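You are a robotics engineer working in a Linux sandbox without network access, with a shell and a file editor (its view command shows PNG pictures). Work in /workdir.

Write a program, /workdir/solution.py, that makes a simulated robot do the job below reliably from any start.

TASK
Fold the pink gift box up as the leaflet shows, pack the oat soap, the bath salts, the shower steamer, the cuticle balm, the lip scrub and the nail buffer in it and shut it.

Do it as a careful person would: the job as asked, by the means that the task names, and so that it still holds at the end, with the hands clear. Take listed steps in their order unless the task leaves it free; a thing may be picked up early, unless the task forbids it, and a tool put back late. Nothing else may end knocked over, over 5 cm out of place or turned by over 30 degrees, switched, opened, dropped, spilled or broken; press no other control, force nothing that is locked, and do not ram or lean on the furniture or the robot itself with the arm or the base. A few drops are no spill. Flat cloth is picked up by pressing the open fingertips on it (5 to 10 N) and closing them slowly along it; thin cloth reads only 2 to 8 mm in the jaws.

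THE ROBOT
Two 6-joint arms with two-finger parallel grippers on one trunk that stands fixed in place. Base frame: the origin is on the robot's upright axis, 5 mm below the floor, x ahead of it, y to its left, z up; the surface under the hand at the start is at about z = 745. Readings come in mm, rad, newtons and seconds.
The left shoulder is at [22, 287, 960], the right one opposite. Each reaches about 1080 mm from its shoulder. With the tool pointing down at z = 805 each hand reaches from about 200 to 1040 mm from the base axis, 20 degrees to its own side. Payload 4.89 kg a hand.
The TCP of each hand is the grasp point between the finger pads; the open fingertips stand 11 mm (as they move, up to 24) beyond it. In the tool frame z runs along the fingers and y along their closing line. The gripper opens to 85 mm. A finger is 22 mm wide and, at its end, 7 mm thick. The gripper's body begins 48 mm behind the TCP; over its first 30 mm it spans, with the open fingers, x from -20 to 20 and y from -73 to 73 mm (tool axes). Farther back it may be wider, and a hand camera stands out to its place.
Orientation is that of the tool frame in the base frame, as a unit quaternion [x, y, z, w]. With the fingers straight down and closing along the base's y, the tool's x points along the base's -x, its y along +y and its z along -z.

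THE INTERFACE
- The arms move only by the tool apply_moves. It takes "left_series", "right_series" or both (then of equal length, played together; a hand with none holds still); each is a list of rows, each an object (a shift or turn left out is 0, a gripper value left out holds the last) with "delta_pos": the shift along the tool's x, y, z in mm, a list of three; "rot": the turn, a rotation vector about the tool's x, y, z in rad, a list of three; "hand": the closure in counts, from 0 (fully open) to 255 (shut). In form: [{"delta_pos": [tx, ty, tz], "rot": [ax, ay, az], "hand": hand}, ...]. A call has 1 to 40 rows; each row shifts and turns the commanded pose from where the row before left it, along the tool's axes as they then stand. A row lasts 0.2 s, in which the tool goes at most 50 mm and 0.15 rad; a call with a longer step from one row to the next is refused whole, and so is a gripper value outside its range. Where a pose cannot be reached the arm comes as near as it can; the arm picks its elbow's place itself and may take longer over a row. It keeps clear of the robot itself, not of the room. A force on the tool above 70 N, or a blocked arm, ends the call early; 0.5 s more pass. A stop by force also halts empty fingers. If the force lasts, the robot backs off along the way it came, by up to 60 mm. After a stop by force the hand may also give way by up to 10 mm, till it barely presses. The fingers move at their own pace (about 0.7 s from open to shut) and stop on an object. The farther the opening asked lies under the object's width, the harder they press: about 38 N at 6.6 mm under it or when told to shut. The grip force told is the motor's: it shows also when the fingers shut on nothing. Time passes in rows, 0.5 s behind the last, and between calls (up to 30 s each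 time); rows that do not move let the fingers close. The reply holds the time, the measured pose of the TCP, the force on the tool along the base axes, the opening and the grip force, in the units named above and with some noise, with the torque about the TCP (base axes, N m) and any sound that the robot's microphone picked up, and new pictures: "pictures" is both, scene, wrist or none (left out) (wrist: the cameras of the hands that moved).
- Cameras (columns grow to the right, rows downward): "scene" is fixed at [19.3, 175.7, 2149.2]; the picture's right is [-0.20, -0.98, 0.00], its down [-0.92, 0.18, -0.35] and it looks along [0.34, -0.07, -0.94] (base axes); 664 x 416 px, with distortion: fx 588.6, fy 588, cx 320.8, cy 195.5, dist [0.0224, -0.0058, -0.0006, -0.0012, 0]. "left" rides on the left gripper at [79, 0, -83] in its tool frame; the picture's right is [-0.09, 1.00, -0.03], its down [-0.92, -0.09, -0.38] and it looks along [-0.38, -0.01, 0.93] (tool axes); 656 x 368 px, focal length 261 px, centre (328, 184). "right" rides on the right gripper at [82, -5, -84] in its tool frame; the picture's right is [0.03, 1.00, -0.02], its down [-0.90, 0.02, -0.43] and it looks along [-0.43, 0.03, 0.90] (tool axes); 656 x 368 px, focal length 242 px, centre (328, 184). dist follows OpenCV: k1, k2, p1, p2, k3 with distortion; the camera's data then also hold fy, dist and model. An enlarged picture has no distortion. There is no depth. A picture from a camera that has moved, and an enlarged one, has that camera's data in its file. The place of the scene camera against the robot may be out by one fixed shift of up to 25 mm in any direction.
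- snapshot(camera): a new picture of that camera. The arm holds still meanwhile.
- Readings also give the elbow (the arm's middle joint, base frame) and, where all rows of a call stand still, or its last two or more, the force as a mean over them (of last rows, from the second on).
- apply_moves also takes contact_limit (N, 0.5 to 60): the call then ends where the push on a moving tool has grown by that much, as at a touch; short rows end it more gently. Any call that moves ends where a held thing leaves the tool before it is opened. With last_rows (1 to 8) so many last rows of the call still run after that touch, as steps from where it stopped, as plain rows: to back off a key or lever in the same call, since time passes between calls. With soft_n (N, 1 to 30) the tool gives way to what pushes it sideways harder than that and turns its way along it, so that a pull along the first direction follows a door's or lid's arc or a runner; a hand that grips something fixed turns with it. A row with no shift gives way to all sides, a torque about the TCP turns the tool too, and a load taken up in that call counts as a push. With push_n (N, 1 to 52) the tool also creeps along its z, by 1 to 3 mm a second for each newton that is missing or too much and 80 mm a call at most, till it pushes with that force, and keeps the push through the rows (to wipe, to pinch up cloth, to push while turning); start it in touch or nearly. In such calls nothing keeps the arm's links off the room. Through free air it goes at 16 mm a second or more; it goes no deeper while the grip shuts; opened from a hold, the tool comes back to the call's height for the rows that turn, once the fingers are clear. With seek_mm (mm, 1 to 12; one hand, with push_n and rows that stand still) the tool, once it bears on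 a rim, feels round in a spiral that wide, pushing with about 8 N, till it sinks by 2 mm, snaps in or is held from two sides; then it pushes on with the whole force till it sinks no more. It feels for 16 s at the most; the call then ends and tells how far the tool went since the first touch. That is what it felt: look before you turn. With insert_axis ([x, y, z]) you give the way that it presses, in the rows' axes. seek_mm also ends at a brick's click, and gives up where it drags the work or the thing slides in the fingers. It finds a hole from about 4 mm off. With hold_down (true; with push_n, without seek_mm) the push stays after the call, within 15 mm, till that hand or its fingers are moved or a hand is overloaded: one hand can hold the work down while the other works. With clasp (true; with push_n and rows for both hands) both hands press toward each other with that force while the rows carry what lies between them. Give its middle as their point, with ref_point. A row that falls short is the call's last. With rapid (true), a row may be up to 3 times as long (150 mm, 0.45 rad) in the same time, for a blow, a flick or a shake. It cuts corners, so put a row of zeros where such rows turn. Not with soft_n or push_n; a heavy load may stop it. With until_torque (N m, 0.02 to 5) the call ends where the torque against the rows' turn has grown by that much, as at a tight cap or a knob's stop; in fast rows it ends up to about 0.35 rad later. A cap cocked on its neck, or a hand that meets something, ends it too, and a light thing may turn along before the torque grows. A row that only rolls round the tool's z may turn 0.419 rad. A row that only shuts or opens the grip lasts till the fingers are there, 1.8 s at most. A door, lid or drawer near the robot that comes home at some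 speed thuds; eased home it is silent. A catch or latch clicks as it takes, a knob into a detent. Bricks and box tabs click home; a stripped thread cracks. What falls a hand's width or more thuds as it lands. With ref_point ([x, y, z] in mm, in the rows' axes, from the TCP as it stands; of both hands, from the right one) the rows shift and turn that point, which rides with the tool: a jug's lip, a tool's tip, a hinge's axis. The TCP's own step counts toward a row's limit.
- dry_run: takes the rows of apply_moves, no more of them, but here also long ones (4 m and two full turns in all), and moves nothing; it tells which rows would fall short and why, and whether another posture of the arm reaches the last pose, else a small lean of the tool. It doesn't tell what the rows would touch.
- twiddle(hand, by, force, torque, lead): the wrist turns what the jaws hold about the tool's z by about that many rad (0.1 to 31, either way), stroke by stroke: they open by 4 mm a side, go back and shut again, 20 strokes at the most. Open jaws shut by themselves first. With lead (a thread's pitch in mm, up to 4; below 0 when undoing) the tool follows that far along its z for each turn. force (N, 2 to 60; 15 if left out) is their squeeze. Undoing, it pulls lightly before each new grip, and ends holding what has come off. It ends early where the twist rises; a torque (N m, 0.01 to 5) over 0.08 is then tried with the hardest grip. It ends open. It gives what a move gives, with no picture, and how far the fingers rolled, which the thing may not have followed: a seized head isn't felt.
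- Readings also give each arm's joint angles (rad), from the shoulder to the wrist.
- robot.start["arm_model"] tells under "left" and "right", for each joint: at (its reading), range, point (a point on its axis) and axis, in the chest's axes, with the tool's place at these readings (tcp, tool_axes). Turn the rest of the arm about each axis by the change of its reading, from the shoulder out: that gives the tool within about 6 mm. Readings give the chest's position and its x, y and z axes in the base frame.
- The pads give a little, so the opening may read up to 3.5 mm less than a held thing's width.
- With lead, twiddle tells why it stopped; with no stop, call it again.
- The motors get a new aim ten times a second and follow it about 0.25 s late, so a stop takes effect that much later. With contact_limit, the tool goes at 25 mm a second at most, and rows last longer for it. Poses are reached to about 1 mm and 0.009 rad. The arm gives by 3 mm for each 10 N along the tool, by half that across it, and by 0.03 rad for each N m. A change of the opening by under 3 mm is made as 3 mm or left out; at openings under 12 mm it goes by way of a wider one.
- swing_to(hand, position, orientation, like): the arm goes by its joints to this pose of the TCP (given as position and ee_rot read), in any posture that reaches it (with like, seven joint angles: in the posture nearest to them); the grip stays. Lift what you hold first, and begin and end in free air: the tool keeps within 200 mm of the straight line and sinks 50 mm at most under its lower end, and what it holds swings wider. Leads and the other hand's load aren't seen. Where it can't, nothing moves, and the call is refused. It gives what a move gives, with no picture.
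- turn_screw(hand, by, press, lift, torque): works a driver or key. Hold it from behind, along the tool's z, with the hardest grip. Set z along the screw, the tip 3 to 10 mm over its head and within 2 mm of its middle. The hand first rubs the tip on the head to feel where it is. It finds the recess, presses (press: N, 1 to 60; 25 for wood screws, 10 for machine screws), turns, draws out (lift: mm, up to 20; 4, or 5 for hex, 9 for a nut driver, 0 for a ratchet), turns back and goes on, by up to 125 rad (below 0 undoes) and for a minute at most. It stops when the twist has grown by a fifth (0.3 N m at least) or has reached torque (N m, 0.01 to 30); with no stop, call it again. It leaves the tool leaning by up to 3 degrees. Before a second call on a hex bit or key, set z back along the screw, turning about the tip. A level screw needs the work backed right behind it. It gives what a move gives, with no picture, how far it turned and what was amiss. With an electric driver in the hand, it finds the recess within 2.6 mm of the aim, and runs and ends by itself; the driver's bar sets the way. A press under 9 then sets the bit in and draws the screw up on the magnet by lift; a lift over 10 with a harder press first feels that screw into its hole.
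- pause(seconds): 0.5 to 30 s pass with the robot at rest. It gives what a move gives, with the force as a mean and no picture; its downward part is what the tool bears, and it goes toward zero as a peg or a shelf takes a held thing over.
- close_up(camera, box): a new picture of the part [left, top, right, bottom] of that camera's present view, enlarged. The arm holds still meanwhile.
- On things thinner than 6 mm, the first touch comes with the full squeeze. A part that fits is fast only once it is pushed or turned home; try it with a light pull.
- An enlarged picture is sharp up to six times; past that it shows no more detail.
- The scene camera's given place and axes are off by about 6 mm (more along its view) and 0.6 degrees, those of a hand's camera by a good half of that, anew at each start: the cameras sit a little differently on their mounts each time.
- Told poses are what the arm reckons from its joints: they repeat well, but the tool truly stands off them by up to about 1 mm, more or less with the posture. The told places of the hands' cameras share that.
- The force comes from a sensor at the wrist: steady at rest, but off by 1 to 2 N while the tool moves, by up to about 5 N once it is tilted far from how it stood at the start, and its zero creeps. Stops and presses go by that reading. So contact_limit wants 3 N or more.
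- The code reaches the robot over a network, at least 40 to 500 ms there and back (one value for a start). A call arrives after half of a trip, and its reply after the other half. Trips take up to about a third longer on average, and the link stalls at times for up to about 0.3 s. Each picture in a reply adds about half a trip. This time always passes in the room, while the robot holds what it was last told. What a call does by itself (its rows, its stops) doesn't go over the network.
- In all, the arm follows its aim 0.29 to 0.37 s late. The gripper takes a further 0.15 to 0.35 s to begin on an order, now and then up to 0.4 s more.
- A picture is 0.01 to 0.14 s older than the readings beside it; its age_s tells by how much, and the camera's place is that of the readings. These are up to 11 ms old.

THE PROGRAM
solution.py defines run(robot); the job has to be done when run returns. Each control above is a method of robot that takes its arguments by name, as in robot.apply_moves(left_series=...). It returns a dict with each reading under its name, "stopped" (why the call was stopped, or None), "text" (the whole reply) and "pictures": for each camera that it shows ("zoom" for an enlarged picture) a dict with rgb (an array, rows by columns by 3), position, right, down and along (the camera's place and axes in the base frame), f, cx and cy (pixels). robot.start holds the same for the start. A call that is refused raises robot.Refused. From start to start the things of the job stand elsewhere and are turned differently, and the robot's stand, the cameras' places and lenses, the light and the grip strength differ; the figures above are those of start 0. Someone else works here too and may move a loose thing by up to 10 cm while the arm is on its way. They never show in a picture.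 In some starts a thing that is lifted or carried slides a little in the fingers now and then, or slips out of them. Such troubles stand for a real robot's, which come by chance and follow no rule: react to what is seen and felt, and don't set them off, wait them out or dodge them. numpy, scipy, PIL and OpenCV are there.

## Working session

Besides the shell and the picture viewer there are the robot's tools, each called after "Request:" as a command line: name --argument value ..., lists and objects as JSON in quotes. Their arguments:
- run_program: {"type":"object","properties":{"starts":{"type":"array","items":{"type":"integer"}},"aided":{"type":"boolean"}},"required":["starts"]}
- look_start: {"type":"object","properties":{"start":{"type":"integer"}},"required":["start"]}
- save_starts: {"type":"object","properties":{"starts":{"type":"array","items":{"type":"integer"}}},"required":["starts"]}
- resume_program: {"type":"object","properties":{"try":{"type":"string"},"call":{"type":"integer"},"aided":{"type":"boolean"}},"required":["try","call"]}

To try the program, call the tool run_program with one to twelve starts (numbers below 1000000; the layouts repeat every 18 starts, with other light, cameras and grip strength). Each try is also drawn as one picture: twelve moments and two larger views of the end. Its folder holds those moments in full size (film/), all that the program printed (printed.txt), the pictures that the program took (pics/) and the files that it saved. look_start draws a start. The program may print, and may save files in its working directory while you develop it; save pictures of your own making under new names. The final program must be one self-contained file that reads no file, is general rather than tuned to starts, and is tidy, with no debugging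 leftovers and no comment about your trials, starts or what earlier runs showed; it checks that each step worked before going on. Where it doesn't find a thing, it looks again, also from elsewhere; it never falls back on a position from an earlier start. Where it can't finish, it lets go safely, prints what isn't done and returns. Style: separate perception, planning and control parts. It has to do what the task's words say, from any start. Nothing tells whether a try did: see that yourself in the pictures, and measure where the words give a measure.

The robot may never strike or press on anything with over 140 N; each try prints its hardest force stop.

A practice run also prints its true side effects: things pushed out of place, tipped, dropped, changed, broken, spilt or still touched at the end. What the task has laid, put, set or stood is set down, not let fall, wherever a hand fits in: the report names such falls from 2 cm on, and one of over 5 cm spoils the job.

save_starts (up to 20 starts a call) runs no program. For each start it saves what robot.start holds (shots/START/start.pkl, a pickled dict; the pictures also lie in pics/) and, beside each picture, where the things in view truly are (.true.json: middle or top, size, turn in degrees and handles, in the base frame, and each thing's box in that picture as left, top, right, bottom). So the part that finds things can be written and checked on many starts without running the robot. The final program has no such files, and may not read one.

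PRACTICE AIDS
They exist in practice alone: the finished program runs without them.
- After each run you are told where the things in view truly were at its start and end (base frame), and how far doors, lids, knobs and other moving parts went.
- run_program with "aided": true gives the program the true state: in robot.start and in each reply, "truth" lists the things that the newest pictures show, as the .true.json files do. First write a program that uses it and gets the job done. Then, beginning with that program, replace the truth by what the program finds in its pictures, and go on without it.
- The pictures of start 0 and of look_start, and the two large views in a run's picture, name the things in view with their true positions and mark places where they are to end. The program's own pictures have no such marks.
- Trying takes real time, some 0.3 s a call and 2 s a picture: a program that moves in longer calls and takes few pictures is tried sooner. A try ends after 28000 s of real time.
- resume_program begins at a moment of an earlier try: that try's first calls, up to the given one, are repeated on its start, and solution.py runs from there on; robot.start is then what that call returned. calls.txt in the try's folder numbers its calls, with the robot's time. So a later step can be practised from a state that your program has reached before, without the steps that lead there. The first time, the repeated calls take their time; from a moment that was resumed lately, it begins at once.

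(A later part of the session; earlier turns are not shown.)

```bash
cd /workdir && cat src/f_job.py
```

```text
# ============================================================================= job

TRIES = 4
BASE = Box.flat(0, 0, 0, 0)                 # for a hand that works in the base frame
OVER_THINGS = 40 + GRIP_HEIGHT              # the fingertips' heights while they carry a thing
OVER_WALLS = RIM + 14 + GRIP_HEIGHT
GATE = -HALF_Y - 55                         # from here, before the front wall, a thing is lifted over it


class Bench:
    """The arms at the table, and what is known of the box and of the things round it."""

    def __init__(self, robot):
        self.arms = Arms(robot)
        self.mounts = {hand: np.zeros(6) for hand in HANDS}
        self.box = Box.flat(550.0, 200.0, 742.0, 0.0)
        self.room = Room.around(self.box)
        self.things = {}                    # those still to be packed
        self.packed = []                    # the rims of the others, in the box's frame
        self.grip = None                    # the pose in which the last thing was taken
        self.busy = set()
        self.shunned = []                   # how the holding hand leant when a step went wrong

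    def travel(self, hand, goal, height=None):
        """Take a hand over everything, or at that height, to a pose; the other hand makes way if it is free."""
        level = self.room.level + height if height else max(self.box.bounds()[1][2], self.room.level + RIM) + 25
        other = OTHER[hand]
        for last_try in (False, False, True):
            path, clearance = route(self.room, hand, self.arms.aim[hand], goal, level, self.arms.aim[other])
            if clearance < AMPLE and not self.busy:
                self.busy = {hand}
                self.park(other)
                self.busy = set()
                path, clearance = route(self.room, hand, self.arms.aim[hand], goal, level, self.arms.aim[other])
            if clearance <= 0:
                raise Setback(f"the {hand} hand has no free way")
            try:
                return self.arms.move({hand: path}, rest=1)
            except Setback:
                if last_try:
                    raise

    def park(self, hand):
        if np.linalg.norm(self.arms.aim[hand].p - self.room.rest(hand).p) > 20:
            self.travel(hand, self.room.rest(hand))

    def hands_up(self):
        """Let go, and lift the hands off the box, the higher one first."""
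        self.busy = set()
        for hand in sorted(HANDS, key=lambda name: -self.arms.aim[name].p[2]):
            aim = self.arms.aim[hand]
            lacking = self.room.level + RIM + 15 - aim.point()[2]
            if lacking > 10:
                self.arms.move({hand: [aim.raised(lacking)]}, step=20)

    def view(self, hand):
        return View(hand, self.arms.picture(hand), self.mounts[hand], self.box)

    def look(self, hand, target, height, yaw=0, pitch=12):
        self.travel(hand, viewpoint(self.room, hand, target, height, yaw, pitch))
        return self.view(hand)

    def find_blank(self):
        level = self.room.level
        self.arms.move({hand: [aim.raised(max(0, level + 370 - aim.p[2])).opened(0)]
                        for hand, aim in self.arms.aim.items()})
        self.arms.move({hand: [self.room.rest(hand)] for hand in HANDS})
        for x, y in ((550, 200), (400, 200), (720, 200), (550, 0), (550, 400)):
            view = self.look("left", vec(x, y, level), 500)
            box = search_box(view, Box.flat(x, y, level, 0), 350, range(-60, 61, 3))
            fit = fit_outline([view], box, {"x": 30, "y": 30, "z": 10, "yaw": 5})
            if fit.good:
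                self.box, self.room = fit.box, Room.around(fit.box)
                return view
        raise Failure("the blank is not in sight")

    def survey(self):
        """Find the blank and the things, feel the table's level and learn how the cameras sit."""
        first = self.find_blank()
        self.perform(Task([Way(hand, Probe()) for hand in HANDS]), self.feel_level)
        for _ in range(TRIES):
            middle = self.box.point((0, 60, 0))
            views = [self.look("left", middle, 360, yaw) for yaw in (-80, 0, 80)]
            views += [self.look("right", self.box.point((-30, -60, 0)), 360, yaw) for yaw in (90, 0, -50)]
            box = search_box(views[1], self.box, 130, range(-30, 31, 2))
            fit = fit_outline(views, box, {"x": 30, "y": 30, "yaw": 5}, self.mounts)
            if fit.good and fit.share > 0.85:
                break
        else:
            raise Failure("the views of the blank do not agree")
        self.box, self.mounts = fit.box, fit.mounts
        views.append(first)
        self.room = Room.around(self.box)._replace(near=near_edge(views, self.box), far=free_depth(views, self.box))
        self.look_for(list(KINDS))

    def feel_level(self, hand, probe):
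        self.box["z"] += hand.touch(probe.at(0), 14) - CARD
        self.room = Room.around(self.box)

    def look_for(self, names):
        """Find these things, which lie beside the box or have fallen into it, from one place after another."""
        found = {}
        self.park("left")
        for shift in ((0, 0), (-90, 0), None, (90, 0), (0, 180), (0, -180)):
            known = [thing.top for thing in (found or self.things).values()] or [self.box.origin - (0, 350, 0)]
            target = vec(*np.mean(known, axis=0)[:2] + shift, self.room.level) if shift else self.box.origin
            views = [self.look("right", target + aside, 380, yaw)
                     for aside, yaw in (((70, 0, 0), 90), ((0, -70, 0), 0))]
            for name, thing in find_things(views, list(KINDS), target, self.room.level + BOARD, 240).items():
                if name in names:
                    found[name] = max(thing, found.get(name, thing), key=lambda t: t.score)
            if len(found) == len(names):
                self.things = found
                self.room = self.room._replace(things=np.array([thing.top for thing in found.values()]))
                return
        raise Failure(f"not in sight: {', '.join(sorted({*names} - {*found}))}")

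    def sight(self, thing, radius=25):
        """The thing as the right hand's camera shows it now, if it is near the expected place."""
        level = thing.top[2] - thing.kind.height
        return find_things([self.view("right")], [thing.name], thing.top, level, radius, 0.4).get(thing.name)

    def inspect(self, y=0, **sought):
        """Look at the box from above its spine, to renew its place and folds; `sought` folds may lie in a range."""
        for aside, height, yaw in ((0, 340, 0), (0, 380, -60), (-60, 440, 40)):
            target = self.box.point((aside, y, 0))
            self.park("right")
            view = self.look("left", target, height, self.box["yaw"] + yaw, 20)
            fit = locate(view, self.box, sought)
            if fit.good:
                moved, self.box = np.linalg.norm(fit.box.origin - self.box.origin), fit.box
                if moved < 30:
                    return
        raise Failure("the box is not to be made out")

    def confirm(self, hand, strict=False):
        """Make sure, from where that hand is, that the box has not been moved, or else only a little."""
        rocked = self.box["floor"] > 0
        fit = fit_outline([self.view(hand)], self.box, {"x": 6, "y": 6, "yaw": 1.5, "floor": 5 if rocked else 0.1})
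        shifted = fit.good and np.linalg.norm(fit.box.origin - self.box.origin) > 6
        if fit.share < 0.4 or (strict and shifted):
            raise Setback("the box is not where it was")
        if shifted or (fit.good and rocked):
            self.box = fit.box

    def plan(self, task):
        holds = [hold._replace(cost=hold.cost + 10 * sum(hold.pose.R[:, 2] @ axis > 0.99 for axis in self.shunned))
                 for hold in task.holds]
        return plan_task(self.room, self.box, task._replace(holds=holds))

    def perform(self, task, work, check=False):
        """Have one hand hold the box down, if the task asks for it, and the other do the work."""
        way, hold, margin = self.plan(task)
        holder = OTHER[way.hand]
        if margin < -AMPLE:
            raise Failure("the hands have no room")
        try:
            if hold:
                self.travel(holder, self.box.pose(hold.pose.raised(RIM + 15 + 3 * self.box["back wall"])))
                self.busy.add(holder)
                if hold.force:
                    self.hold_down(Hand(self.arms, self.box, Way(holder, None)), hold)
            else:
                self.park(holder)
            self.travel(way.hand, self.box.pose(way.poses()[0]))
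            self.busy.add(way.hand)
            if check:
                self.confirm(way.hand)
            work(Hand(self.arms, self.box, way), way.motion)
        except Setback:
            if hold:
                self.shunned.append(hold.pose.R[:, 2])
            self.arms.move({way.hand: [self.arms.aim[way.hand].opened(20)]}, rest=2)
            raise
        finally:
            self.hands_up()

    def hold_down(self, hand, hold):
        height = hand.touch(hold.pose, 3)
        if height > 5:
            raise Setback(f"the {hand.name} hand came down on something")
        hand.press(hold.pose.raised(height), hold.force)
        if hold.pose.point()[1] > HALF_Y:
            self.box = self.box.but(LID_FLAT)


class Job(Bench):
    """The steps of the job; each one looks at its result and tries again if need be."""

    def attempt(self, task, work):
        """Do a task once, sliding the box first if it is out of reach; tells whether all went as planned."""
        try:
            if self.plan(task).margin < 0:
                self.make_room([task])
            self.perform(task, work, check=True)
            return True
        except Setback as setback:
            print(f"setback: {setback}")
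            return False

    def make_room(self, tasks):
        standing = [side for side in SIDES if self.box[f"{side} wall"] > 75]
        place = plan_place(self.room, self.box, tasks) if standing else self.box
        if place == self.box:
            return
        ways = [way._replace(cost=way.cost - comfort(self.room, way.hand, way.poses(), [place]).min())
                for way in pinch_task(standing, (0, -45, 45)).ways]
        holds = board_holds(self.box, self.things.values()) if self.under_board() else []
        try:
            self.perform(Task(ways, holds), partial(pinch_wall, place=place), check=True)
            self.box = place
        except Setback as setback:
            print(f"setback: {setback}")
        self.inspect()
        if holds:
            self.look_for(list(self.things))

    def under_board(self):
        return self.room.apart(self.box) < BOARD_RIM / 2 and self.box["front wall"] < 10

    def fold(self, name, wanted, plan, y=0, along=()):
        """Fold a panel till it rests between the wanted angles; `plan` gives the task and the work for a try."""
        for _ in range(TRIES):
            before = self.box
            done = self.attempt(*plan(self.box[name]))
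            self.box = self.box.but({key: before[key] for key in LID_FLAT})
            if done:
                self.box = self.box.but({name: np.mean(wanted), **dict(along)})
            self.inspect(y, **{name: (-40, 0) if "ear" in name else (0, wanted[1])})
            if wanted[0] <= self.box[name] <= wanted[1]:
                return
        raise Failure(f"the {name} rests at {self.box[name]:.0f} degrees")

    def fold_sides(self):
        def ease(side):
            ear = self.box.point((SIDES[side] * (HALF_X + HEIGHT / 2), -HALF_Y - HEIGHT / 2, 0))
            return self.plan(wall_task(side)).margin + min(*np.linalg.norm(self.room.things - ear, axis=1), 90)

        first = max(SIDES, key=ease)
        second, = {*SIDES} - {first}
        for side in (first, second):
            self.fold(f"{side} wall", (86, 100),
                      lambda start: (wall_task(side), partial(fold_flap, start=start, dwell=18)),
                      along={f"{side} {end} ear": SPLAY for end in ENDS})
            if side == first:
                self.make_room([wall_task(second), front_task(), roll_task()]
                               + [ear_task(*ear) for ear in itertools.product(SIDES, ENDS)])

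    def fold_ears(self, end):
        for side in ("far", "near"):
            self.fold(f"{side} {end} ear", (60, 120), lambda start: (ear_task(side, end, start), turn_ear), 70 * ENDS[end])

    def square_sides(self):
        for side in SIDES:
            self.fold(f"{side} wall", (87, 92.5), lambda start: (pinch_task([side], [-50]), pinch_wall))

    def fold_front(self):
        self.fold("front wall", (29, 55), lambda start: (front_task(start), lift_edge))
        for _ in range(TRIES):
            self.square_sides()
            self.attempt(roll_task(), roll_front)
            if self.arms.clicks:
                self.box = self.box.but(LATCHED)
                self.inspect()
                return
            self.inspect(-60, **{"front wall": (20, 90), "wall top": (0, 90), "inner wall": (0, 90)})
        raise Failure("the inner wall did not click home")

    def fold_back(self):
        self.make_room([tip_task(), wing_task("near"), wing_task("far"), tuck_task(), pack_task(), shut_task()])
        self.fold("back wall", (10, 34), lambda start: (tip_task(), pinch_wall), 200)

    def fold_lid_flaps(self):
        for side in ("far", "near"):
            self.fold(f"{side} wing", (87, 101),
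                      lambda start: (wing_task(side), partial(fold_flap, start=start, dwell=12)), 220)
        self.fold("tuck flap", (60, 82), lambda start: (tuck_task(), partial(fold_flap, start=start, dwell=2 * (start > 8))), 220)

    def transfer(self, name):
        others = [thing for thing in self.things.values() if thing.name != name]
        return plan_transfer(self.room, self.box, self.things[name], others, self.packed)

    def pack_thing(self, name):
        """Take a thing to its slot, looking at it before the grip, in the grip and where it is set down."""
        hand, pick = Hand(self.arms, BASE, Way("right", None)), self.transfer(name).pick
        self.travel("right", pick.shifted(-75 * pick.R[:, 2]), OVER_WALLS)
        thing = self.sight(self.things[name])
        if not thing:
            raise Setback("it is not where it was")
        self.things[name] = thing
        pick, put, *_ = self.transfer(name)
        self.grip = take_hold(hand, pick, thing.kind)
        if np.linalg.norm((self.sight(thing, 45) or thing).top - thing.top) > 11:
            hand.move(self.grip, rest=2)
            raise Setback("it was gripped by its end")
        hand.move(self.grip.raised(34).opened(0), step=12)
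        if not self.arms.holds("right"):
            raise Setback("it slipped out")
        self.carry_in(hand, put.opened(0))
        put_down(hand, put, -self.box.axes[:, 0])
        meant = thing._replace(top=self.box.point(next_slot(self.packed, thing) + (0, 0, thing.kind.height)))
        self.things[name] = self.sight(meant) or meant
        if self.things[name] is meant:
            raise Setback("it is not where it was put")

    def carry_in(self, hand, put):
        """Carry the held thing low up to the tray, make sure of the tray's place and lift the thing over its wall."""
        gate = put.shifted((GATE - self.box.local(put.p)[1]) * self.box.axes[:, 1])
        height = OVER_THINGS if self.box.local(self.grip.p)[1] < GATE else OVER_WALLS
        self.travel("right", gate.raised(height - GRIP_HEIGHT), height)
        self.confirm("right", strict=True)
        hand.move(gate.raised(OVER_WALLS - GRIP_HEIGHT), put.raised(OVER_WALLS - GRIP_HEIGHT), put.raised(35), step=35)

    def put_back(self):
        if self.arms.holds("right"):
            self.travel("right", self.grip.raised(35).opened(0), OVER_WALLS)
            put_down(Hand(self.arms, BASE, Way("right", None)), self.grip, np.zeros(3))

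    def tick_off(self, set_down):
        """Count as packed what was just set down well in the tray, and what lies there out of the fingers' reach."""
        for name, thing in list(self.things.items()):
            rim = self.box.local(thing.rim()[0])
            astray = np.linalg.norm((rim.mean(axis=0) - next_slot(self.packed, thing))[:2])
            tidy = name == set_down and clear_of_flaps(rim) and (astray < 12 or len(self.things) == 1)
            if in_tray(self.box, thing) and (tidy or self.transfer(name).free == 0):
                self.packed.append(rim)
                del self.things[name]

    def pack(self):
        self.look_for(list(KINDS))
        setbacks = dict.fromkeys(KINDS, 0)
        for _ in range(len(KINDS) + 2 * TRIES):
            name = max(self.things, key=lambda n: (100 * in_tray(self.box, self.things[n])
                                                   + self.transfer(n).score - 15 * setbacks[n]))
            try:
                self.pack_thing(name)
                self.tick_off(name)
            except Setback as setback:
                print(f"setback with the {name}: {setback}")
                setbacks[name] += 1
                self.put_back()
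                self.hands_up()
                self.inspect()
                self.look_for(list(self.things))
                self.tick_off(None)
            if not self.things:
                return
        raise Failure(f"not packed: {', '.join(self.things)}")

    def shut(self):
        self.inspect(60)
        for _ in range(TRIES):
            if self.attempt(shut_task(self.box["lid"]), shut_lid):
                self.box = self.box.but({"back wall": 90, "lid": 90, "tuck flap": 90})
            self.inspect(200, **{"back wall": (10, 90), "lid": (0, 90), "tuck flap": (0, 90)})
            if self.box["back wall"] + self.box["lid"] > 174:
                return
        raise Failure("the lid springs open")

    def push_back(self):
        for _ in range(TRIES):
            corners = self.box.point([(-HALF_X, y, 0) for y in (-HALF_Y, HALF_Y)])
            overhang = -self.room.inside(corners).min()
            if overhang < 0:
                return
            self.attempt(push_task(overhang + 15), push_box)
            self.inspect()
        raise Failure("the box hangs over the table's edge")

    def steps(self):
        return [("find the blank and the things", self.survey),
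                ("fold the side walls up", self.fold_sides),
                ("turn the front ears in", partial(self.fold_ears, "front")),
                ("fold the front wall over the ears", self.fold_front),
                ("turn the back ears in", partial(self.fold_ears, "back")),
                ("fold the back wall", self.fold_back),
                ("fold the lid's wings and tuck flap", self.fold_lid_flaps),
                ("pack the things", self.pack),
                ("shut the lid", self.shut),
                ("leave the box well on the table", self.push_back)]

    def withdraw(self):
        self.put_back()
        self.hands_up()
        for hand in HANDS:
            self.park(hand)


def run(robot):
    job = Job(robot)
    steps = job.steps()
    try:
        while steps:
            steps[0][1]()
            print(f"done: {steps.pop(0)[0]}")
    except (Failure, robot.Refused) as reason:
        print(f"not done, because {reason}: {'; '.join(name for name, _ in steps)}")
    try:
        job.withdraw()
    except (Failure, robot.Refused) as reason:
        print(f"the hands stay where they are, because {reason}")
```

```bash
cd /workdir && cat src/b_perception.py
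```

```text
# ====================================================================== perception

class View:
    """A picture from a hand's camera, with that camera's place."""

    def __init__(self, hand, picture, mount, box):
        self.hand = hand
        self.f, self.middle = picture["f"], vec(picture["cx"] - 0.5, picture["cy"] - 0.5)
        self.told = vec(*picture["position"]), np.column_stack([picture[k] for k in ("right", "down", "along")])
        self.correct(mount)
        self.rgb = cv2.GaussianBlur(np.asarray(picture["rgb"], np.float32), (0, 0), 0.8)
        red, green, blue = np.moveaxis(np.log(self.rgb + 6), -1, 0)
        pinkness = red + 0.5 * blue - 1.5 * green
        beside = self.silhouette(box.faces()) == 0
        beside |= beside.mean() < 0.02
        white = np.percentile(self.rgb[beside, 1], 90)
        lit = beside & (self.rgb[..., 1] > 0.6 * white)
        table = np.percentile(pinkness[lit], 30, method="nearest")
        self.table = np.median(self.rgb[lit & (abs(pinkness - table) < 0.05)], axis=0)
        self.dark = self.rgb.max(axis=-1) < 0.33 * np.percentile(self.rgb[..., 1], 90)
        card = np.percentile(pinkness[~self.dark], 95)
        self.pink = (pinkness > table + np.clip((card - table) / 2, 0.07, 0.16)) & ~self.dark
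        self.excess = self.rgb @ (vec(1, -1.5, 0.5) / self.table).astype(np.float32)
        self.evidence = np.where(self.dark, 0, np.where(self.pink, 1, -1)).astype(np.float32)

    def correct(self, mount):
        """Allow for the camera's turn and shift on its mount."""
        position, axes = self.told
        self.position, self.axes = position + axes @ mount[3:], axes @ turn(mount[:3])

    def project(self, points):
        q = (points - self.position) @ self.axes
        return self.middle + self.f * q[..., :2] / np.maximum(q[..., 2:], 10)

    def shadow(self, points, z):
        """Where the lines of sight through the points meet the level z."""
        rays = points - self.position
        return self.position + rays * (z - self.position[2]) / np.minimum(rays[..., 2:], -1e-3)

    def on_level(self, pixels, z):
        rays = np.column_stack([(pixels - self.middle) / self.f, np.ones(len(pixels))])
        return self.shadow(self.position + rays @ self.axes.T, z)

    def silhouette(self, faces):
        return fill(self.rgb.shape[:2], [self.project(face) for face in faces])


def fill(shape, polygons):
    mask = np.zeros(shape, np.uint8)
    for polygon in polygons:
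        cv2.fillPoly(mask, [np.round(polygon * 16).astype(np.int32)], 1, shift=4)
    return mask


def sample(image, pixels, outside=0.0):
    """The image's values at these (column, row) places."""
    at = np.asarray(pixels, np.float32)
    grid = at if at.ndim == 3 else at[:, None]
    values = cv2.remap(np.asarray(image, np.float32), grid, None, cv2.INTER_LINEAR, borderValue=(outside,) * 3)
    return values if at.ndim == 3 else values[:, 0]


def level_grid(middle, z, radius, step):
    """Points on a level, with x along the columns and y along the rows."""
    x, y = np.meshgrid(*[np.arange(-radius, radius + step / 2, step)] * 2)
    return np.stack([x + middle[0], y + middle[1], np.full_like(x, z)], axis=-1)


def search_box(view, box, radius, turns):
    """The place within that radius and those turns where the box covers the pink best."""
    step, size = 5.0, 460
    evidence = sample(view.evidence, view.project(level_grid(box.origin, box["z"], radius + size, step)))
    best, found = -np.inf, box
    for by in turns:
        turned = box.but({"yaw": box["yaw"] + by})
        shadows = [(view.shadow(face, box["z"]) - box.origin + size)[:, :2] / step for face in turned.faces()]
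        inside = fill((int(2 * size / step) + 1,) * 2, shadows).astype(np.float32)
        template = 2 * inside - cv2.dilate(inside, np.ones((11, 11)))
        _, score, _, at = cv2.minMaxLoc(cv2.matchTemplate(evidence, template, cv2.TM_CCORR))
        if score > best:
            best, found = score, turned.but(zip("xy", box.origin[:2] + vec(*at) * step - radius))
    return found


def search_fold(view, box, name, low, high):
    """The fold of one panel, as it is or between those angles, with which the box covers the pink best."""
    def score(angle):
        mask = view.silhouette(box.but({name: angle}).faces())
        return view.evidence[mask > 0].sum() - 0.3 * abs(angle - box[name])

    return box.but({name: max(box[name], *np.arange(low, high + 1, 2.0), key=score)})


class Match(NamedTuple):
    """Points of the box's outline and the pink edge that a view shows at each."""
    view: View
    index: np.ndarray
    pixels: np.ndarray
    normals: np.ndarray
    expected: int

    def errors(self, points):
        return np.sum((self.view.project(points[self.index]) - self.pixels) * self.normals, axis=1)


def match_outline(view, box, reach):
    """Look for the pink's edge within `reach` pixels of each point on the box's silhouette."""
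    points, directions = box.edges()
    pixels = view.project(points)
    normals = (view.project(points + directions) - pixels) @ [[0, 1], [-1, 0]]
    normals /= np.maximum(np.linalg.norm(normals, axis=1, keepdims=True), 1e-6)
    mask = view.silhouette(box.faces())
    normals[sample(mask, pixels + 3 * normals) > 0.5] *= -1
    outer = pixels[:, None] + normals[:, None] * vec(2, 4, 6)[:, None]
    index = np.flatnonzero((sample(mask | view.dark, outer, 1).max(axis=1) < 0.3)
                           & (sample(mask & ~view.dark, pixels - 3 * normals) > 0.7))
    if len(index) == 0:
        return Match(view, index, pixels[index], normals[index], 0)
    pixels, normals = pixels[index], normals[index]
    offsets = np.arange(-reach, reach + 0.1, 0.5)

    def across(image, shift):
        return sample(image, pixels[:, None] + normals[:, None] * (offsets + shift)[:, None])

    drop = across(view.excess, -1) - across(view.excess, 1)
    edge = (across(view.evidence, -2.5) > 0.5) & (across(view.evidence, 3) < -0.5) & (drop > 0.015)
    peak = np.argmax(np.where(edge, drop * (1 - 0.5 * abs(offsets) / reach), 0), axis=1)
    weights = np.maximum(drop, 1e-6) ** 2 * (abs(offsets - offsets[peak, None]) <= 1.5)
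    found = pixels + normals * (weights @ offsets / weights.sum(axis=1))[:, None]
    good = edge.any(axis=1)
    return Match(view, index[good], found[good], normals[good], len(index))


class Fit(NamedTuple):
    box: Box
    mounts: dict
    points: int
    share: float

    @property
    def good(self):
        return self.points >= 40 and self.share >= 0.6


MOUNT_SPREAD = vec(0.4, 0.4, 0.4, 4, 4, 4)


def fit_outline(views, box, spreads, mounts=None):
    """Fit the figures named in `spreads` to the views, and the cameras' mounts if given."""
    names, hands = list(spreads), list(mounts or ())
    prior = np.concatenate([[box[name] for name in names], np.zeros(6 * len(hands))])
    spread = np.concatenate([list(spreads.values())] + [MOUNT_SPREAD] * len(hands))
    values = np.concatenate([prior[:len(names)]] + [mounts[hand] for hand in hands])

    def unpack(v):
        fitted = dict(zip(hands, v[len(names):].reshape(-1, 6)))
        for view in views:
            if view.hand in fitted:
                view.correct(fitted[view.hand])
        return box.but(zip(names, v)), fitted

    def errors(v, matches):
        points = unpack(v)[0].edges()[0]
        return np.concatenate([match.errors(points) for match in matches])

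    def residuals(v, matches):
        e = errors(v, matches)
        return np.concatenate([np.sign(e) * np.sqrt(np.log1p(e ** 2)), (v - prior) / spread])

    for reach in (14, 8, 4):
        matches = [match_outline(view, unpack(values)[0], reach) for view in views]
        values = least_squares(residuals, values, args=(matches,), x_scale=spread, max_nfev=15).x
    near = int(np.sum(abs(errors(values, matches)) < 2))
    return Fit(*unpack(values), near, near / max(1, sum(match.expected for match in matches)))


def locate(view, box, sought):
    """Fit the box's place and folds to a view from above; `sought` gives ranges for uncertain folds."""
    def fit_from(guess):
        spreads = {name: 6 if "ear" in name else 1.5 for name in guess.loose()}
        spreads.update(dict.fromkeys(sought, 12), x=10, y=10, yaw=3)
        guess = fit_outline([view], guess, spreads).box
        for name, (low, high) in sought.items():
            guess = search_fold(view, guess.but({name: box[name]}), name, low, high)
        return fit_outline([view], guess, spreads)

    fit = fit_from(box)
    if fit.share < 0.85:
        fit = max(fit, fit_from(search_box(view, box, 130, range(-40, 41, 2))), key=lambda f: f.share)
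    return fit


def free_depth(views, box):
    """The x up to which the table is free behind the blank: the leaflet's pink drawings stand there."""
    own = max(face[:, 0].max() for face in box.faces())
    nearest = own + 170
    for view in views:
        rows, columns = np.nonzero(cv2.erode(view.pink.astype(np.uint8), np.ones((3, 3))))
        x, y, _ = view.on_level(np.column_stack([columns, rows]), box["z"] + 15).T
        x = np.sort(x[(x > own + 10) & (abs(y - box["y"]) < 300)])
        if len(x) > 20:
            nearest = min(nearest, x[20])
    return max(own, nearest - 45)


def near_edge(views, box):
    """The table's edge toward the robot: the line x = x0 + slope * y across which the views change most."""
    xs, ys = np.meshgrid(np.arange(-400.0, -60), np.arange(-300.0, 450, 8))
    slopes, scores = np.arange(-0.35, 0.351, 0.01), []
    for slope in slopes:
        grid, total, count = box.origin + np.dstack([xs + slope * ys, ys, 0 * xs]), 0, 20
        for view in views:
            pixels = view.project(grid)
            shade = np.log(sample(view.rgb, pixels) / view.table + 0.04)
            usable = sample(~view.pink, pixels) > 0.99
            usable = usable[:, 4:] & usable[:, :-4] & (shade[:, 4:].max(axis=-1) > -1)
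            step = np.linalg.norm(shade[:, 4:] - shade[:, :-4], axis=-1)
            total, count = total + (usable * step / (step + 0.15)).sum(axis=0), count + usable.sum(axis=0)
        scores.append(total / count)
    if np.max(scores) < 0.5:
        return Room.around(box).near
    row, column = np.unravel_index(np.argmax(scores), np.shape(scores))
    return box["x"] + xs[0, column + 2] - slopes[row] * box["y"], slopes[row]


class TopView:
    """A view redrawn as from straight above, at the level of the things' tops."""
    STEP = 1.5

    def __init__(self, view, middle, z, radius):
        grid = level_grid(middle, z, radius, self.STEP)
        self.corner = grid[0, 0]
        pixels = view.project(grid)
        self.seen = cv2.erode(sample(np.ones_like(view.evidence), pixels), np.ones((7, 7))) > 0.99
        self.shade = np.log(sample(view.rgb / view.table, pixels) + 0.04)
        dx, dy = (cv2.Sobel(self.shade, -1, i, 1 - i) for i in (1, 0))
        self.tensor = np.dstack([(a * b).sum(axis=-1) * self.seen for a, b in ((dx, dx), (dx, dy), (dy, dy))])

    def cells(self, points):
        return (points - self.corner)[..., :2] / self.STEP

    @staticmethod
    def edge(tensor, normals):
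        """From 0 to 1: how plainly the picture changes across, and not along, an outline."""
        x, y = normals[..., 0], normals[..., 1]
        across = tensor[..., 0] * x * x + 2 * tensor[..., 1] * x * y + tensor[..., 2] * y * y
        strength = np.sqrt(np.maximum(4 * across - 3 * (tensor[..., 0] + tensor[..., 2]), 0))
        return strength / (strength + 0.8)

    def likeness(self, kind, faint):
        """From 0 to 1: how well each cell's colour suits the kind, counting from that share of its depth."""
        chroma = self.shade[..., [0, 2]] - self.shade[..., [1]]
        full = np.linalg.norm(kind.colour)
        along, aside = np.moveaxis(chroma @ rz(bearing(vec(*kind.colour)))[:2, :2], -1, 0)
        hue = np.exp(-(aside / (0.09 + 0.24 * abs(along))) ** 2)
        depth = np.clip((along / full - faint) / (0.5 - faint), 0, 1) * np.clip((1.6 * full + 0.2 - along) / 0.12, 0, 1)
        light = np.clip((self.shade.max(axis=-1) + 0.5) / 0.4, 0, 1)
        return (hue * depth * light * self.seen).astype(np.float32)

    def glare(self):
        return np.clip((self.shade.min(axis=-1) - 0.12) / 0.15, 0, 1)


def spot_thing(tops, name, trust):
    """For each cell, how well a thing of that name fits there at its best turn, and that turn.

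    Its top has sharp edges all round and the right colour or a glare, and that colour ends there.
    Any colour counts for as much as `trust`.
    """
    def patch(outline):
        return fill((65, 65), [outline[:, :2] / step + 32]).astype(np.float32)

    def mean_over(image, kernel):
        return cv2.filter2D(image, -1, kernel / kernel.sum())

    kind, step = KINDS[name], TopView.STEP
    yaws = vec(0) if kind.round else np.arange(0, 90 if kind.width == kind.length else 180, 10.0)
    scores, counts = 0, 0
    for top in tops:
        pale = np.maximum(top.likeness(kind, 0), np.maximum(0.5 * top.glare(), trust))
        deep, edges, layers = top.likeness(kind, 0.38), {}, []
        for yaw in yaws:
            points, normals = Thing(name, np.zeros(3), yaw, 1, 0).rim()
            runs = np.zeros((4,) + pale.shape, np.float32)
            for i, (cell, normal) in enumerate(zip(np.round(points / step).astype(int), normals)):
                key = round(bearing(normal)) % 180
                if key not in edges:
                    edges[key] = cv2.dilate(top.edge(top.tensor, normal).astype(np.float32), np.ones((3, 3)))
                runs[i // 8] += np.roll(edges[key], (-cell[1], -cell[0]), (0, 1)) / 8
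            colour = mean_over(pale, patch(points))
            around = mean_over(deep, patch(points + 14 * normals) - patch(points + 6 * normals))
            layers.append(runs.prod(axis=0) ** 0.25 * colour * np.clip(1.2 - 2 * around, 0, 1))
        whole = cv2.erode(top.seen.astype(np.uint8), np.ones((31, 31)))
        scores, counts = scores + np.array(layers) * whole, counts + whole
    scores = scores / np.maximum(counts, 1)
    return scores.max(axis=0), yaws[scores.argmax(axis=0)]


def refine_thing(tops, thing):
    """Climb to the place, turn and size at which the top's rim lies on the sharpest edges."""
    def sharpness(t):
        points, normals = t.rim()
        return sum(top.edge(sample(top.tensor, top.cells(points)), normals).sum() for top in tops)

    for size in (2, 2, 1, 1, 1, 0.5, 0.5):
        changes = size * np.vstack([np.zeros(4), np.eye(4), -np.eye(4)])
        thing = max((thing._replace(top=thing.top + (dx, dy, 0), yaw=thing.yaw + 2 * by,
                                    scale=np.clip(thing.scale + 0.03 * grow, 0.88, 1.12))
                     for dx, dy, by, grow in changes), key=sharpness)
    return thing


def find_things(views, names, middle, level, radius, trust=0.0):
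    """The things of these names that lie on that level, within `radius` of `middle`."""
    z = level + np.mean([KINDS[name].height for name in names])
    tops = [TopView(view, middle, z, radius + 40) for view in views]
    grid = level_grid(middle, z, radius + 40, TopView.STEP)
    free = np.linalg.norm(grid[..., :2] - middle[:2], axis=-1) <= radius
    maps, found = {name: spot_thing(tops, name, trust) for name in names}, {}
    while maps:
        name = max(maps, key=lambda n: (maps[n][0] * free).max())
        scores, yaws = maps.pop(name)
        cell = np.unravel_index((scores * free).argmax(), free.shape)
        if scores[cell] * free[cell] < (0.2 if trust else 0.3):
            break
        found[name] = refine_thing(tops, Thing(name, grid[cell], yaws[cell], 1.0, scores[cell]))
        free &= np.linalg.norm(grid - grid[cell], axis=-1) > 28
    return found
```

```bash
cd /workdir && cat src/e_control.py; cat src/z_dev.py; cat dev/x_drop.py
```

```text
# ========================================================================= control

GIVE = vec(0.15, 0.15, 0.3)         # how far the arm gives for each newton, along the tool's axes
MOST_ROWS = 40
STANDOFF = 6.0                      # a fingertip comes down so far from where it starts to feel for an edge
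HOVER = 0.25                        # and keeps so far over the table's height as felt through the card


class Setback(Failure):
    """A motion did not go as planned; it is worth looking and trying again."""


def nearest_on_line(start, goal, point):
    way = goal.p - start.p
    return Pose(start.p + way * ((point - start.p) @ way) / max(way @ way, 1e-9), goal.R)


class Arms:
    """Both arms, with the poses that they were last told to keep."""

    def __init__(self, robot):
        self.robot, self.reading = robot, robot.start
        self.aim = {hand: self.pose(hand) for hand in HANDS}
        self.asked_gap = dict.fromkeys(HANDS, OPEN)
        self.clicks = 0

    def pose(self, hand):
        return Pose(vec(*self.reading[f"{hand}_position"]),
                    Rotation.from_quat(self.reading[f"{hand}_ee_rot"]).as_matrix())

    def force(self, hand):
        return vec(*self.reading[f"{hand}_ft_force"])

    def gap(self, hand):
        return self.reading[f"{hand}_finger_gap"]

    def holds(self, hand):
        return self.asked_gap[hand] == 0 and self.gap(hand) > 12

    def picture(self, hand):
        return self.robot.snapshot(camera=hand)["pictures"][hand]

    def wait(self, seconds):
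        self.reading = self.robot.pause(seconds=seconds)

    def move(self, paths, step=45, swing=8.4, rest=0, limit=None):
        """Follow the paths and rest some rows. With a limit, tell whether such a push ended the move."""
        tracks = {hand: track + track[-1:] * rest for hand, track in waypoints(self.aim, paths, step, swing).items()}
        hitches = 0
        while any(tracks.values()):
            starts = dict(self.aim)
            stopped = self._send({hand: track[:MOST_ROWS] for hand, track in tracks.items()}, limit)
            done = MOST_ROWS
            if stopped:
                self._take_up_again(tracks)
                harmless = "held thing" in stopped or any(f"({hand} hand)" in stopped for hand in {*HANDS} - {*tracks})
                if limit and "as was asked" in stopped:
                    for hand, track in tracks.items():
                        self.aim[hand] = nearest_on_line(starts[hand], track[-1], self.aim[hand].p)
                    return True
                hitches += 1
                if not harmless or hitches > 4:
                    raise Setback(stopped)
                row = re.search(r"row (\d+)", stopped)
                done = int(row[1]) - 1 if row else min(MOST_ROWS, *map(len, tracks.values())) - 1
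            tracks = {hand: track[done:] for hand, track in tracks.items()}
        self._check_arrival(paths)
        return False

    def _check_arrival(self, hands):
        """A row out of reach leaves the arm keeping another pose than it was told."""
        def astray(hand):
            offsets = [self.pose(hand).point(at) - self.aim[hand].point(at) for at in ((0, 0, 0), CAMERA)]
            return np.linalg.norm(offsets, axis=1).max() > 4 + 0.7 * np.linalg.norm(self.force(hand))

        if any(map(astray, hands)):
            self.wait(0.5)
        short = {hand: self.pose(hand) for hand in hands if astray(hand)}
        if short:
            self.aim.update(short)
            raise Setback("an arm fell short of its goal")

    def _send(self, tracks, limit):
        arguments = {"contact_limit": limit} if limit else {}
        for hand, track in tracks.items():
            arguments[f"{hand}_series"] = [self._row(hand, pose) for pose in track]
        self.reading = self.robot.apply_moves(**arguments)
        self.clicks += self.reading["text"].count("click")
        return self.reading["stopped"]

    def _row(self, hand, pose):
        aim, row = self.aim[hand], {}
        shift, by = (pose.p - aim.p) @ aim.R, Rotation.from_matrix(aim.R.T @ pose.R).as_rotvec()
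        if max(*abs(shift), *abs(by)) > 1e-6:
            row.update(delta_pos=shift.tolist(), rot=by.tolist())
        if pose.gap not in (None, aim.gap):
            row["hand"], self.asked_gap[hand] = round(255 * (1 - pose.gap / OPEN)), pose.gap
        self.aim[hand] = pose if "hand" in row else pose.opened(aim.gap)
        return row

    def _take_up_again(self, moved):
        """A stop makes both arms keep their measured poses, so a hand that pressed has to press anew."""
        before, self.aim = self.aim, {hand: self.pose(hand) for hand in HANDS}
        for hand in HANDS:
            if hand not in moved and np.linalg.norm(before[hand].p - self.aim[hand].p) > 2:
                self.move({hand: [before[hand]]}, step=3)


class Hand:
    """One hand at work on the box, with poses and forces in the box's frame."""

    def __init__(self, arms, box, way):
        self.arms, self.box, self.way, self.name = arms, box, way, way.hand
        self.zero = arms.force(self.name)

    def in_base(self, pose):
        return self.box.pose(self.way.pose(pose))

    def move(self, *poses, **how):
        return self.arms.move({self.name: [self.in_base(pose) for pose in poses]}, **how)

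    def ease(self, *poses):
        """Go slowly where nothing should be in the way."""
        if self.move(*poses, limit=7):
            raise Setback(f"the {self.name} hand met something")

    def force(self):
        return (self.arms.force(self.name) - self.zero) @ self.box.axes

    def beyond(self, pose):
        """From that pose to where the hand is."""
        return self.box.local(self.arms.pose(self.name).p) - pose.p

    def touch(self, pose, spare):
        """Feel for a surface, slowly within `spare` of the pose's height; gives how far over that it lies."""
        if not (self.move(pose.raised(spare), limit=7) or self.move(pose.raised(-spare - 4), step=1.8, limit=4)):
            raise Setback(f"the {self.name} hand felt nothing under it")
        return self.beyond(pose)[2]

    def press(self, pose, force):
        """From a pose in touch, press straight down with that force."""
        for gain in (1, 1.5, 1.5):
            excess = self.force() - (0, 0, force)
            if np.linalg.norm(excess) < 0.2 * force:
                break
            pose = pose.shifted(pose.R @ (gain * GIVE * (excess @ pose.R)))
            self.move(pose, step=3)


def feel_card(hand, motion):
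    """The table's height, felt through the card: close to the shoulder the arm judders on the bare table."""
    flat = motion.on_edge(36, 0, CARD)
    hand.move(flat.raised(12), flat.raised(3), step=25)
    for depth in range(1, 5):
        hand.move(flat.raised(-depth), step=1)
        if hand.force()[2] > 3.5:
            height = hand.beyond(flat)[2]
            hand.move(flat.raised(12))
            return height
    raise Setback("the card does not lie on the table")


def push_edge(hand, motion, push, hover):
    """Bring the fingertip, hovering at that height, against the card's edge till it pushes hard enough to lift it."""
    z, touches, down = hover + 1.4, 0, 0
    hand.move(motion.on_edge(push - STANDOFF, 0, z), motion.on_edge(push - 2, 0, z), step=2)
    while push < 10 and touches < 6:
        excess = hand.beyond(motion.on_edge(push, 0, hover))[2]
        z += 0.35 * (down - 0.5) if down > 1.5 else -0.7 * excess
        hand.move(motion.on_edge(push, 0, z), step=2.4)
        ahead, down = hand.force() @ motion.outward, hand.force()[2]
        if ahead > motion.force - 1.2:
            return push, z
        touches += ahead > 4
        push += np.clip((motion.force - ahead) / 3, 0.7, 2)
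    return (push, z) if touches == 6 else None


def follow_edge(hand, motion, push, z):
    """Carry the edge along its arc at an even push; tells whether it is still on the finger."""
    for start, end in zip(motion.stages, motion.stages[1:]):
        outward = motion.on_edge(0, start, 0).p - motion.on_edge(1, start, 0).p
        more = np.clip((motion.force - hand.force() @ outward) / 4, -1.5, 1.5) if start else 0
        shares = np.linspace(0, 1, 2 + int((end - start) / 6))[1:]
        hand.move(*[motion.on_edge(push + more * s, start + (end - start) * s, z) for s in shares],
                  step=2.4 + start / 20)
        push += more
        carried = np.linalg.norm(hand.force()) > 2.5 and hand.force() @ outward > 1.5
        if not carried:
            break
    else:
        hand.arms.wait(motion.dwell)
    hand.move(motion.on_edge(push - 15, end, z))
    return carried


def lift_edge(hand, motion):
    """Lift a flat panel by its edge; gives how far that edge lay from where it was expected."""
    hand.move(motion.on_edge(-9, 0, 14), rest=2)
    hand.zero = hand.arms.force(hand.name)
    start, hover = -5.0, feel_card(hand, motion) + HOVER
    for _ in range(8):
        hand.move(motion.on_edge(start - STANDOFF - 2, 0, 12), motion.on_edge(start - STANDOFF, 0, hover + 3), step=25)
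        pushing = push_edge(hand, motion, start, hover)
        if pushing:
            offset = hand.beyond(motion.on_edge(0, 0, 0))
            if follow_edge(hand, motion, *pushing):
                return motion.outward * (offset @ motion.outward) + (0, 0, max(offset[2], -1))
            start = -2 - offset @ motion.outward
        else:
            start, hover = max(start - 4, -12), hover - 0.15
    raise Setback("the card's edge kept slipping off the finger")


def fold_flap(hand, flap, start, dwell):
    if start < 8:
        flap = flap._replace(hinge=flap.hinge + lift_edge(hand, flap))
    hand.move(flap.on_edge(-12, 0, 12), flap.on_edge(-9, 0, 4), step=25)
    hand.move(*flap.folding(), rest=2)
    if dwell:
        hand.arms.wait(dwell)
    hand.move(*flap.leaving())


def turn_ear(hand, fork):
    hand.ease(fork.at(fork.start, 50))
    hand.move(fork.at(fork.start, 5), rest=1)
    hand.move(*fork.turning(fork.start, OVERFOLD))
    hand.arms.wait(14)
    hand.move(*fork.turning(OVERFOLD, 90))
    hand.move(fork.at(90, 20), fork.at(90, 20).raised(55))


def pinch_wall(hand, pinch, place=None):
    """Take a side wall, which sets it upright; tip the tray or slide the box by it, and let go."""
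    hand.ease(pinch.at(36))
    hand.move(pinch.at(8), rest=1)
    hand.move(pinch.at(0), rest=3)
    if pinch.tipping:
        hand.move(*pinch.tipped(), rest=5)
        hand.move(*pinch.tipped()[::-1])
    if place:
        hand.box = place
        hand.move(pinch.at(0), step=15, swing=3)
    hand.move(pinch.at(36), rest=1)
    hand.move(pinch.at(36).raised(65))


def roll_front(hand, roll):
    hand.move(*roll.raising(), step=15)
    for leg in roll.rolling():
        hand.move(*leg, step=6, swing=4.6, rest=1)
        if np.linalg.norm(hand.force()) > 28:
            raise Setback("the front wall jammed")
    hand.move(roll.leaving(15), rest=3)
    hand.move(roll.leaving(80))
    latch_front(hand, roll)


def latch_front(hand, roll):
    """Press on the wall's top, harder each time, till both tabs of the inner wall have clicked home."""
    hand.move(roll.latching().raised(22), rest=3)
    resting = roll.latching().raised(hand.touch(roll.latching(), 3))
    for force in (12, 25, 45):
        hand.press(resting, force)
        hand.move(resting)
        if hand.arms.clicks >= 2:
            break
    hand.move(roll.latching().raised(30))


def take_hold(hand, pick, kind):
    """Feel the ground on both sides of a thing and grip it; gives the pose that it was gripped in."""
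    hand.move(pick.raised(60))
    for gap in (pick.gap, pick.gap - 8):
        hand.move(pick.raised(35).opened(gap))
        ground = hand.touch(pick.raised(FINGER * abs(pick.R[2, 0]) - GRIP_HEIGHT).opened(gap), 6)
        if ground <= 6:
            break
    else:
        raise Setback("a finger came down on something")
    grip = pick.raised(ground).opened(gap)
    hand.move(grip, step=5)
    hand.move(grip.opened(0), rest=2)
    if not 0.8 * kind.height < hand.arms.gap(hand.name) < 1.25 * kind.width:
        hand.move(grip, rest=2)
        raise Setback("the grip was amiss")
    return grip


def put_down(hand, put, back):
    """Lower the held thing a little way back from its place, move it there just over the ground and let go."""
    for distance in (6, 16, 26):
        entry = put.shifted(distance * back).opened(0)
        hand.move(entry.raised(35), step=15)
        if not hand.arms.holds(hand.name):
            raise Setback("the thing slipped out")
        ground = hand.touch(entry, 5)
        if ground < 14:
            hand.move(entry.raised(ground + 1.5), put.raised(ground + 1).opened(0), step=4)
            hand.move(put.raised(ground + 1).opened(hand.arms.gap(hand.name) + 10), rest=2)
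            hand.move(put.raised(70).opened(None), step=20)
            return
        hand.move(entry.raised(35), step=15)
    raise Setback("the thing came down on something")


def push_box(hand, push):
    _, beside, *stroke = push.poses()
    hand.ease(beside)
    hand.move(*stroke, step=5)


def shut_lid(hand, shut):
    guide = Hand(hand.arms, hand.box, Way(OTHER[hand.name], shut))
    rim = guide.touch(shut.guide(30), 3)
    guide.move(shut.guide(30, 2.8).raised(rim), step=2)
    hand.move(*shut.raising(), step=25)
    hand.move(shut.raising()[-1], *shut.swinging(), step=15)
    for angle, tilt in shut.tucking():
        hand.arms.move({hand.name: [hand.in_base(shut.on_lid(angle))],
                        guide.name: [guide.in_base(shut.guide(tilt, 2.8).raised(rim))]}, swing=4.6)
    guide.move(shut.guide(26).shifted((0, -3, 3)), shut.guide(26).shifted((0, -50, 30)))
    for angle in (83, 88, 90):
        hand.move(shut.on_lid(angle), step=4)
        if np.linalg.norm(hand.force()) > 12:
            break
    hand.arms.wait(12)
    hand.move(shut.on_lid(90).raised(60), step=15)



# ---------------------------------------------------------------- dev only
import pickle, base64, traceback, builtins
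from PIL import Image
np.set_printoptions(suppress=True, precision=1, linewidth=200)
PLACE = ("x", "y", "yaw")
STATE = None; UNTIL = 99
ONLY = None
class Spy:
    def __init__(s, r): s.r = r; s.start = r.start; s.Refused = r.Refused; s.n = 0; s.T = {}; s.t = 0; s.N = {}
    def __getattr__(s, name):
        def f(**k):
            s.n += 1; o = getattr(s.r, name)(**k); s.t = o.get('time', s.t)
            if o.get('pictures'):
                for t in o.get('truth') or []:
                    key = t['name'].replace('pink gift ', '').replace('box ', ''); s.T[key] = t; s.N[key] = s.n
            if o.get('stopped') and 'as was asked' not in o['stopped']: log('  STOP', o['stopped'][:150])
            for l in o['text'].split('\n'):
                if l.startswith('heard') or (name == 'apply_moves' and not re.match(r'(time|head pan|left_|right_|\w+ joints allow|chest|stop|$)', l)): log('  TXT', l[:200])
            return o
        return f
def log(*a):
    with open('log.txt', 'a') as f: builtins.print(f'{SPY.n}@{SPY.t:.0f}', *a, file=f)
def print(*a): log(*a)
NAMES = {k: k.replace('near', 'left').replace('far', 'right') for k in PANELS}
NAMES.update({'near wall': 'left side', 'far wall': 'right side', 'near wing': 'left lid wing', 'far wing': 'right lid wing', 'tuck flap': 'lid flap'})
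def tplace():
    T = {k: t for k, t in SPY.T.items() if SPY.N[k] >= SPY.n - 1}
    L = {'left side': (-95.7, 0), 'right side': (95.7, 0), 'front wall': (0, -89.7), 'back wall': (0, 89.7)}
    P = [L[k] for k in L if k in T]; W = [T[k]['pivot'][:2] for k in L if k in T]
    if 'box' in T: P += [(0, 0)]; W += [T['box']['centre'][:2]]
    if len(P) < 2: return None
    P = np.array(P) @ (1, 1j); W = np.array(W) @ (1, 1j)
    q = np.sum((W - W.mean()) * np.conj(P - P.mean())); q /= abs(q); c = W.mean() - q * P.mean()
    return vec(c.real, c.imag, np.degrees(np.angle(q)))
def compare(box):
    t = tplace(); e = vec(*[box[k] for k in PLACE])
    o = f"at{e.round().astype(int).tolist()}" + ('' if t is None else f" err{(e - t).round(1).tolist()}")
    for k in PANELS:
        tv = SPY.T.get(NAMES[k], {}).get('now') if SPY.N.get(NAMES[k], -9) >= SPY.n - 1 else None
        if (abs(box[k]) > 1.5 or abs(tv or 0) > 1.5) and not (abs(box[k] - 90) < 1.5 and abs((90 if tv is None else tv) - 90) < 2.5):
            o += f" {''.join(w[0] for w in k.split())}{'g' * ('wing' in k)}={box[k]:.0f}" + ('' if tv is None else f'/{tv:.0f}')
    return o.replace(', ', ',')
def hook(name, after=None, before=None, owner=None):
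    f = getattr(owner, name) if owner else globals()[name]
    def g(*a, **k):
        if before: before(*a, **k)
        r = f(*a, **k)
        if after: after(r, *a, **k)
        return r
    setattr(owner, name, g) if owner else globals().__setitem__(name, g)
def state(j): return dict(box=dict(j.box), mounts=j.mounts, room=tuple(j.room), things={k: tuple(t) for k, t in j.things.items()}, clicks=j.arms.clicks, n=SPY.n)
def keep(name, o):
    with open(name + '.pkl', 'ab') as f: pickle.dump(o, f)
hook('locate', lambda r, v, b, s: (log(f'look {r.points} {r.share:.2f}', compare(r.box)), keep('looks', dict(n=SPY.n, box=dict(b), sought=s, fit=dict(r.box), mounts=JOB.mounts, T={k: t for k, t in SPY.T.items() if SPY.N[k] == SPY.n}))))
hook('confirm', lambda r, j, h, **k: log(f'  confirm {LAST[0].points} {LAST[0].share:.2f}', compare(LAST[0].box).split(' ')[1:2]), owner=Bench)
LAST = [None]
hook('fit_outline', lambda r, *a: LAST.__setitem__(0, r))
hook('follow_edge', lambda r, h, m, p, z: log(f'  lift {r} push{p:.1f} z{z:.1f}'))
def trace(r, h, *poses, **k):
    with open('trace.txt', 'a') as f: builtins.print(SPY.n, h.name[0], poses[-1].point().round(1), 'off', h.beyond(poses[-1]), 'F', h.force(), 'O', h.arms.force(OTHER[h.name]) @ h.box.axes, 'g', h.arms.gap(h.name), file=f)
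hook('move', trace, owner=Hand)
hook('find_things', lambda r, *a: log('  things', ' '.join(f"{k.split()[1]}:{t.score:.2f}" + (f"{(t.top[:2] - SPY.T[k]['centre'][:2]).round().astype(int).tolist()}" if k in SPY.T else '') for k, t in r.items()).replace(', ', ',')))
hook('press', lambda r, h, p, f: log(f'  press {h.force().round()}'), owner=Hand)
hook('touch', lambda r, h, p, s: log(f'  touch {h.name} {r:.1f}'), owner=Hand)
def _plan(j, task, work, check=False):
    p = j.plan(task); h = p.hold and p.hold.pose
    keep('states', dict(state(j), step=None))
    log(f"{type(p.way.motion).__name__} {p.way.hand}{' flip' * p.way.flipped} m{p.margin:.0f}" + (f" hold{h.point()[:2].round()} to{bearing(-h.R[:, 2]):.0f}/{np.degrees(np.arccos(-h.R[2, 2])):.0f} cam{bearing(h.R[:, 0]):.0f}" if h else ''))
hook('perform', before=_plan, owner=Bench)
hook('survey', lambda r, j: log('survey', compare(j.box), f"z{j.box['z']:.1f}", SPY.T.get('box', {}).get('centre'), j.mounts, f"far{j.room.far - j.box['x']:.0f}"), owner=Bench)
_run, _steps = run, Job.steps
def steps(j):
    global JOB; JOB = j; first = 0
    if STATE:
        s = pickle.loads(base64.b64decode(STATE)); first = s['step']; SPY.n = s['n']
        j.box, j.mounts, j.room, j.things, j.arms.clicks = Box(s['box']), s['mounts'], Room(*s['room']), {k: Thing(*t) for k, t in s['things'].items()}, s['clicks']
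    def one(i, f):
        log(f'STEP {i}'); keep('states', dict(state(j), step=i)); f()
    return [(n, partial(one, i, f)) for i, (n, f) in enumerate(_steps(j))][first:UNTIL] if not ONLY else [(n, partial(one, i, f)) for i, (n, f) in enumerate(_steps(j)) if i in ONLY]
Job.steps = steps
def run(robot):
    global SPY; SPY = Spy(robot)
    try: _run(SPY)
    except Exception: log(traceback.format_exc()[-900:])
    builtins.print([l[:90] for l in open('log.txt') if 'setback' in l or 'not done' in l or 'Error' in l][:4])

_carry = Job.carry_in; COUNT = [0]
def carry_in(j, hand, put):
    COUNT[0] += 1
    if COUNT[0] in (1, 3, 5):
        a = j.arms.aim['right']; g = a.shifted((put.p - a.p) * (1, 1, 0) * {1: 0.35, 3: 0.15, 5: 0.25}[COUNT[0]]); log('DROP')
        hand.move(g); hand.move(g.opened(60), rest=3); hand.move(g.opened(0), rest=3)
    _carry(j, hand, put)
Job.carry_in = carry_in
```

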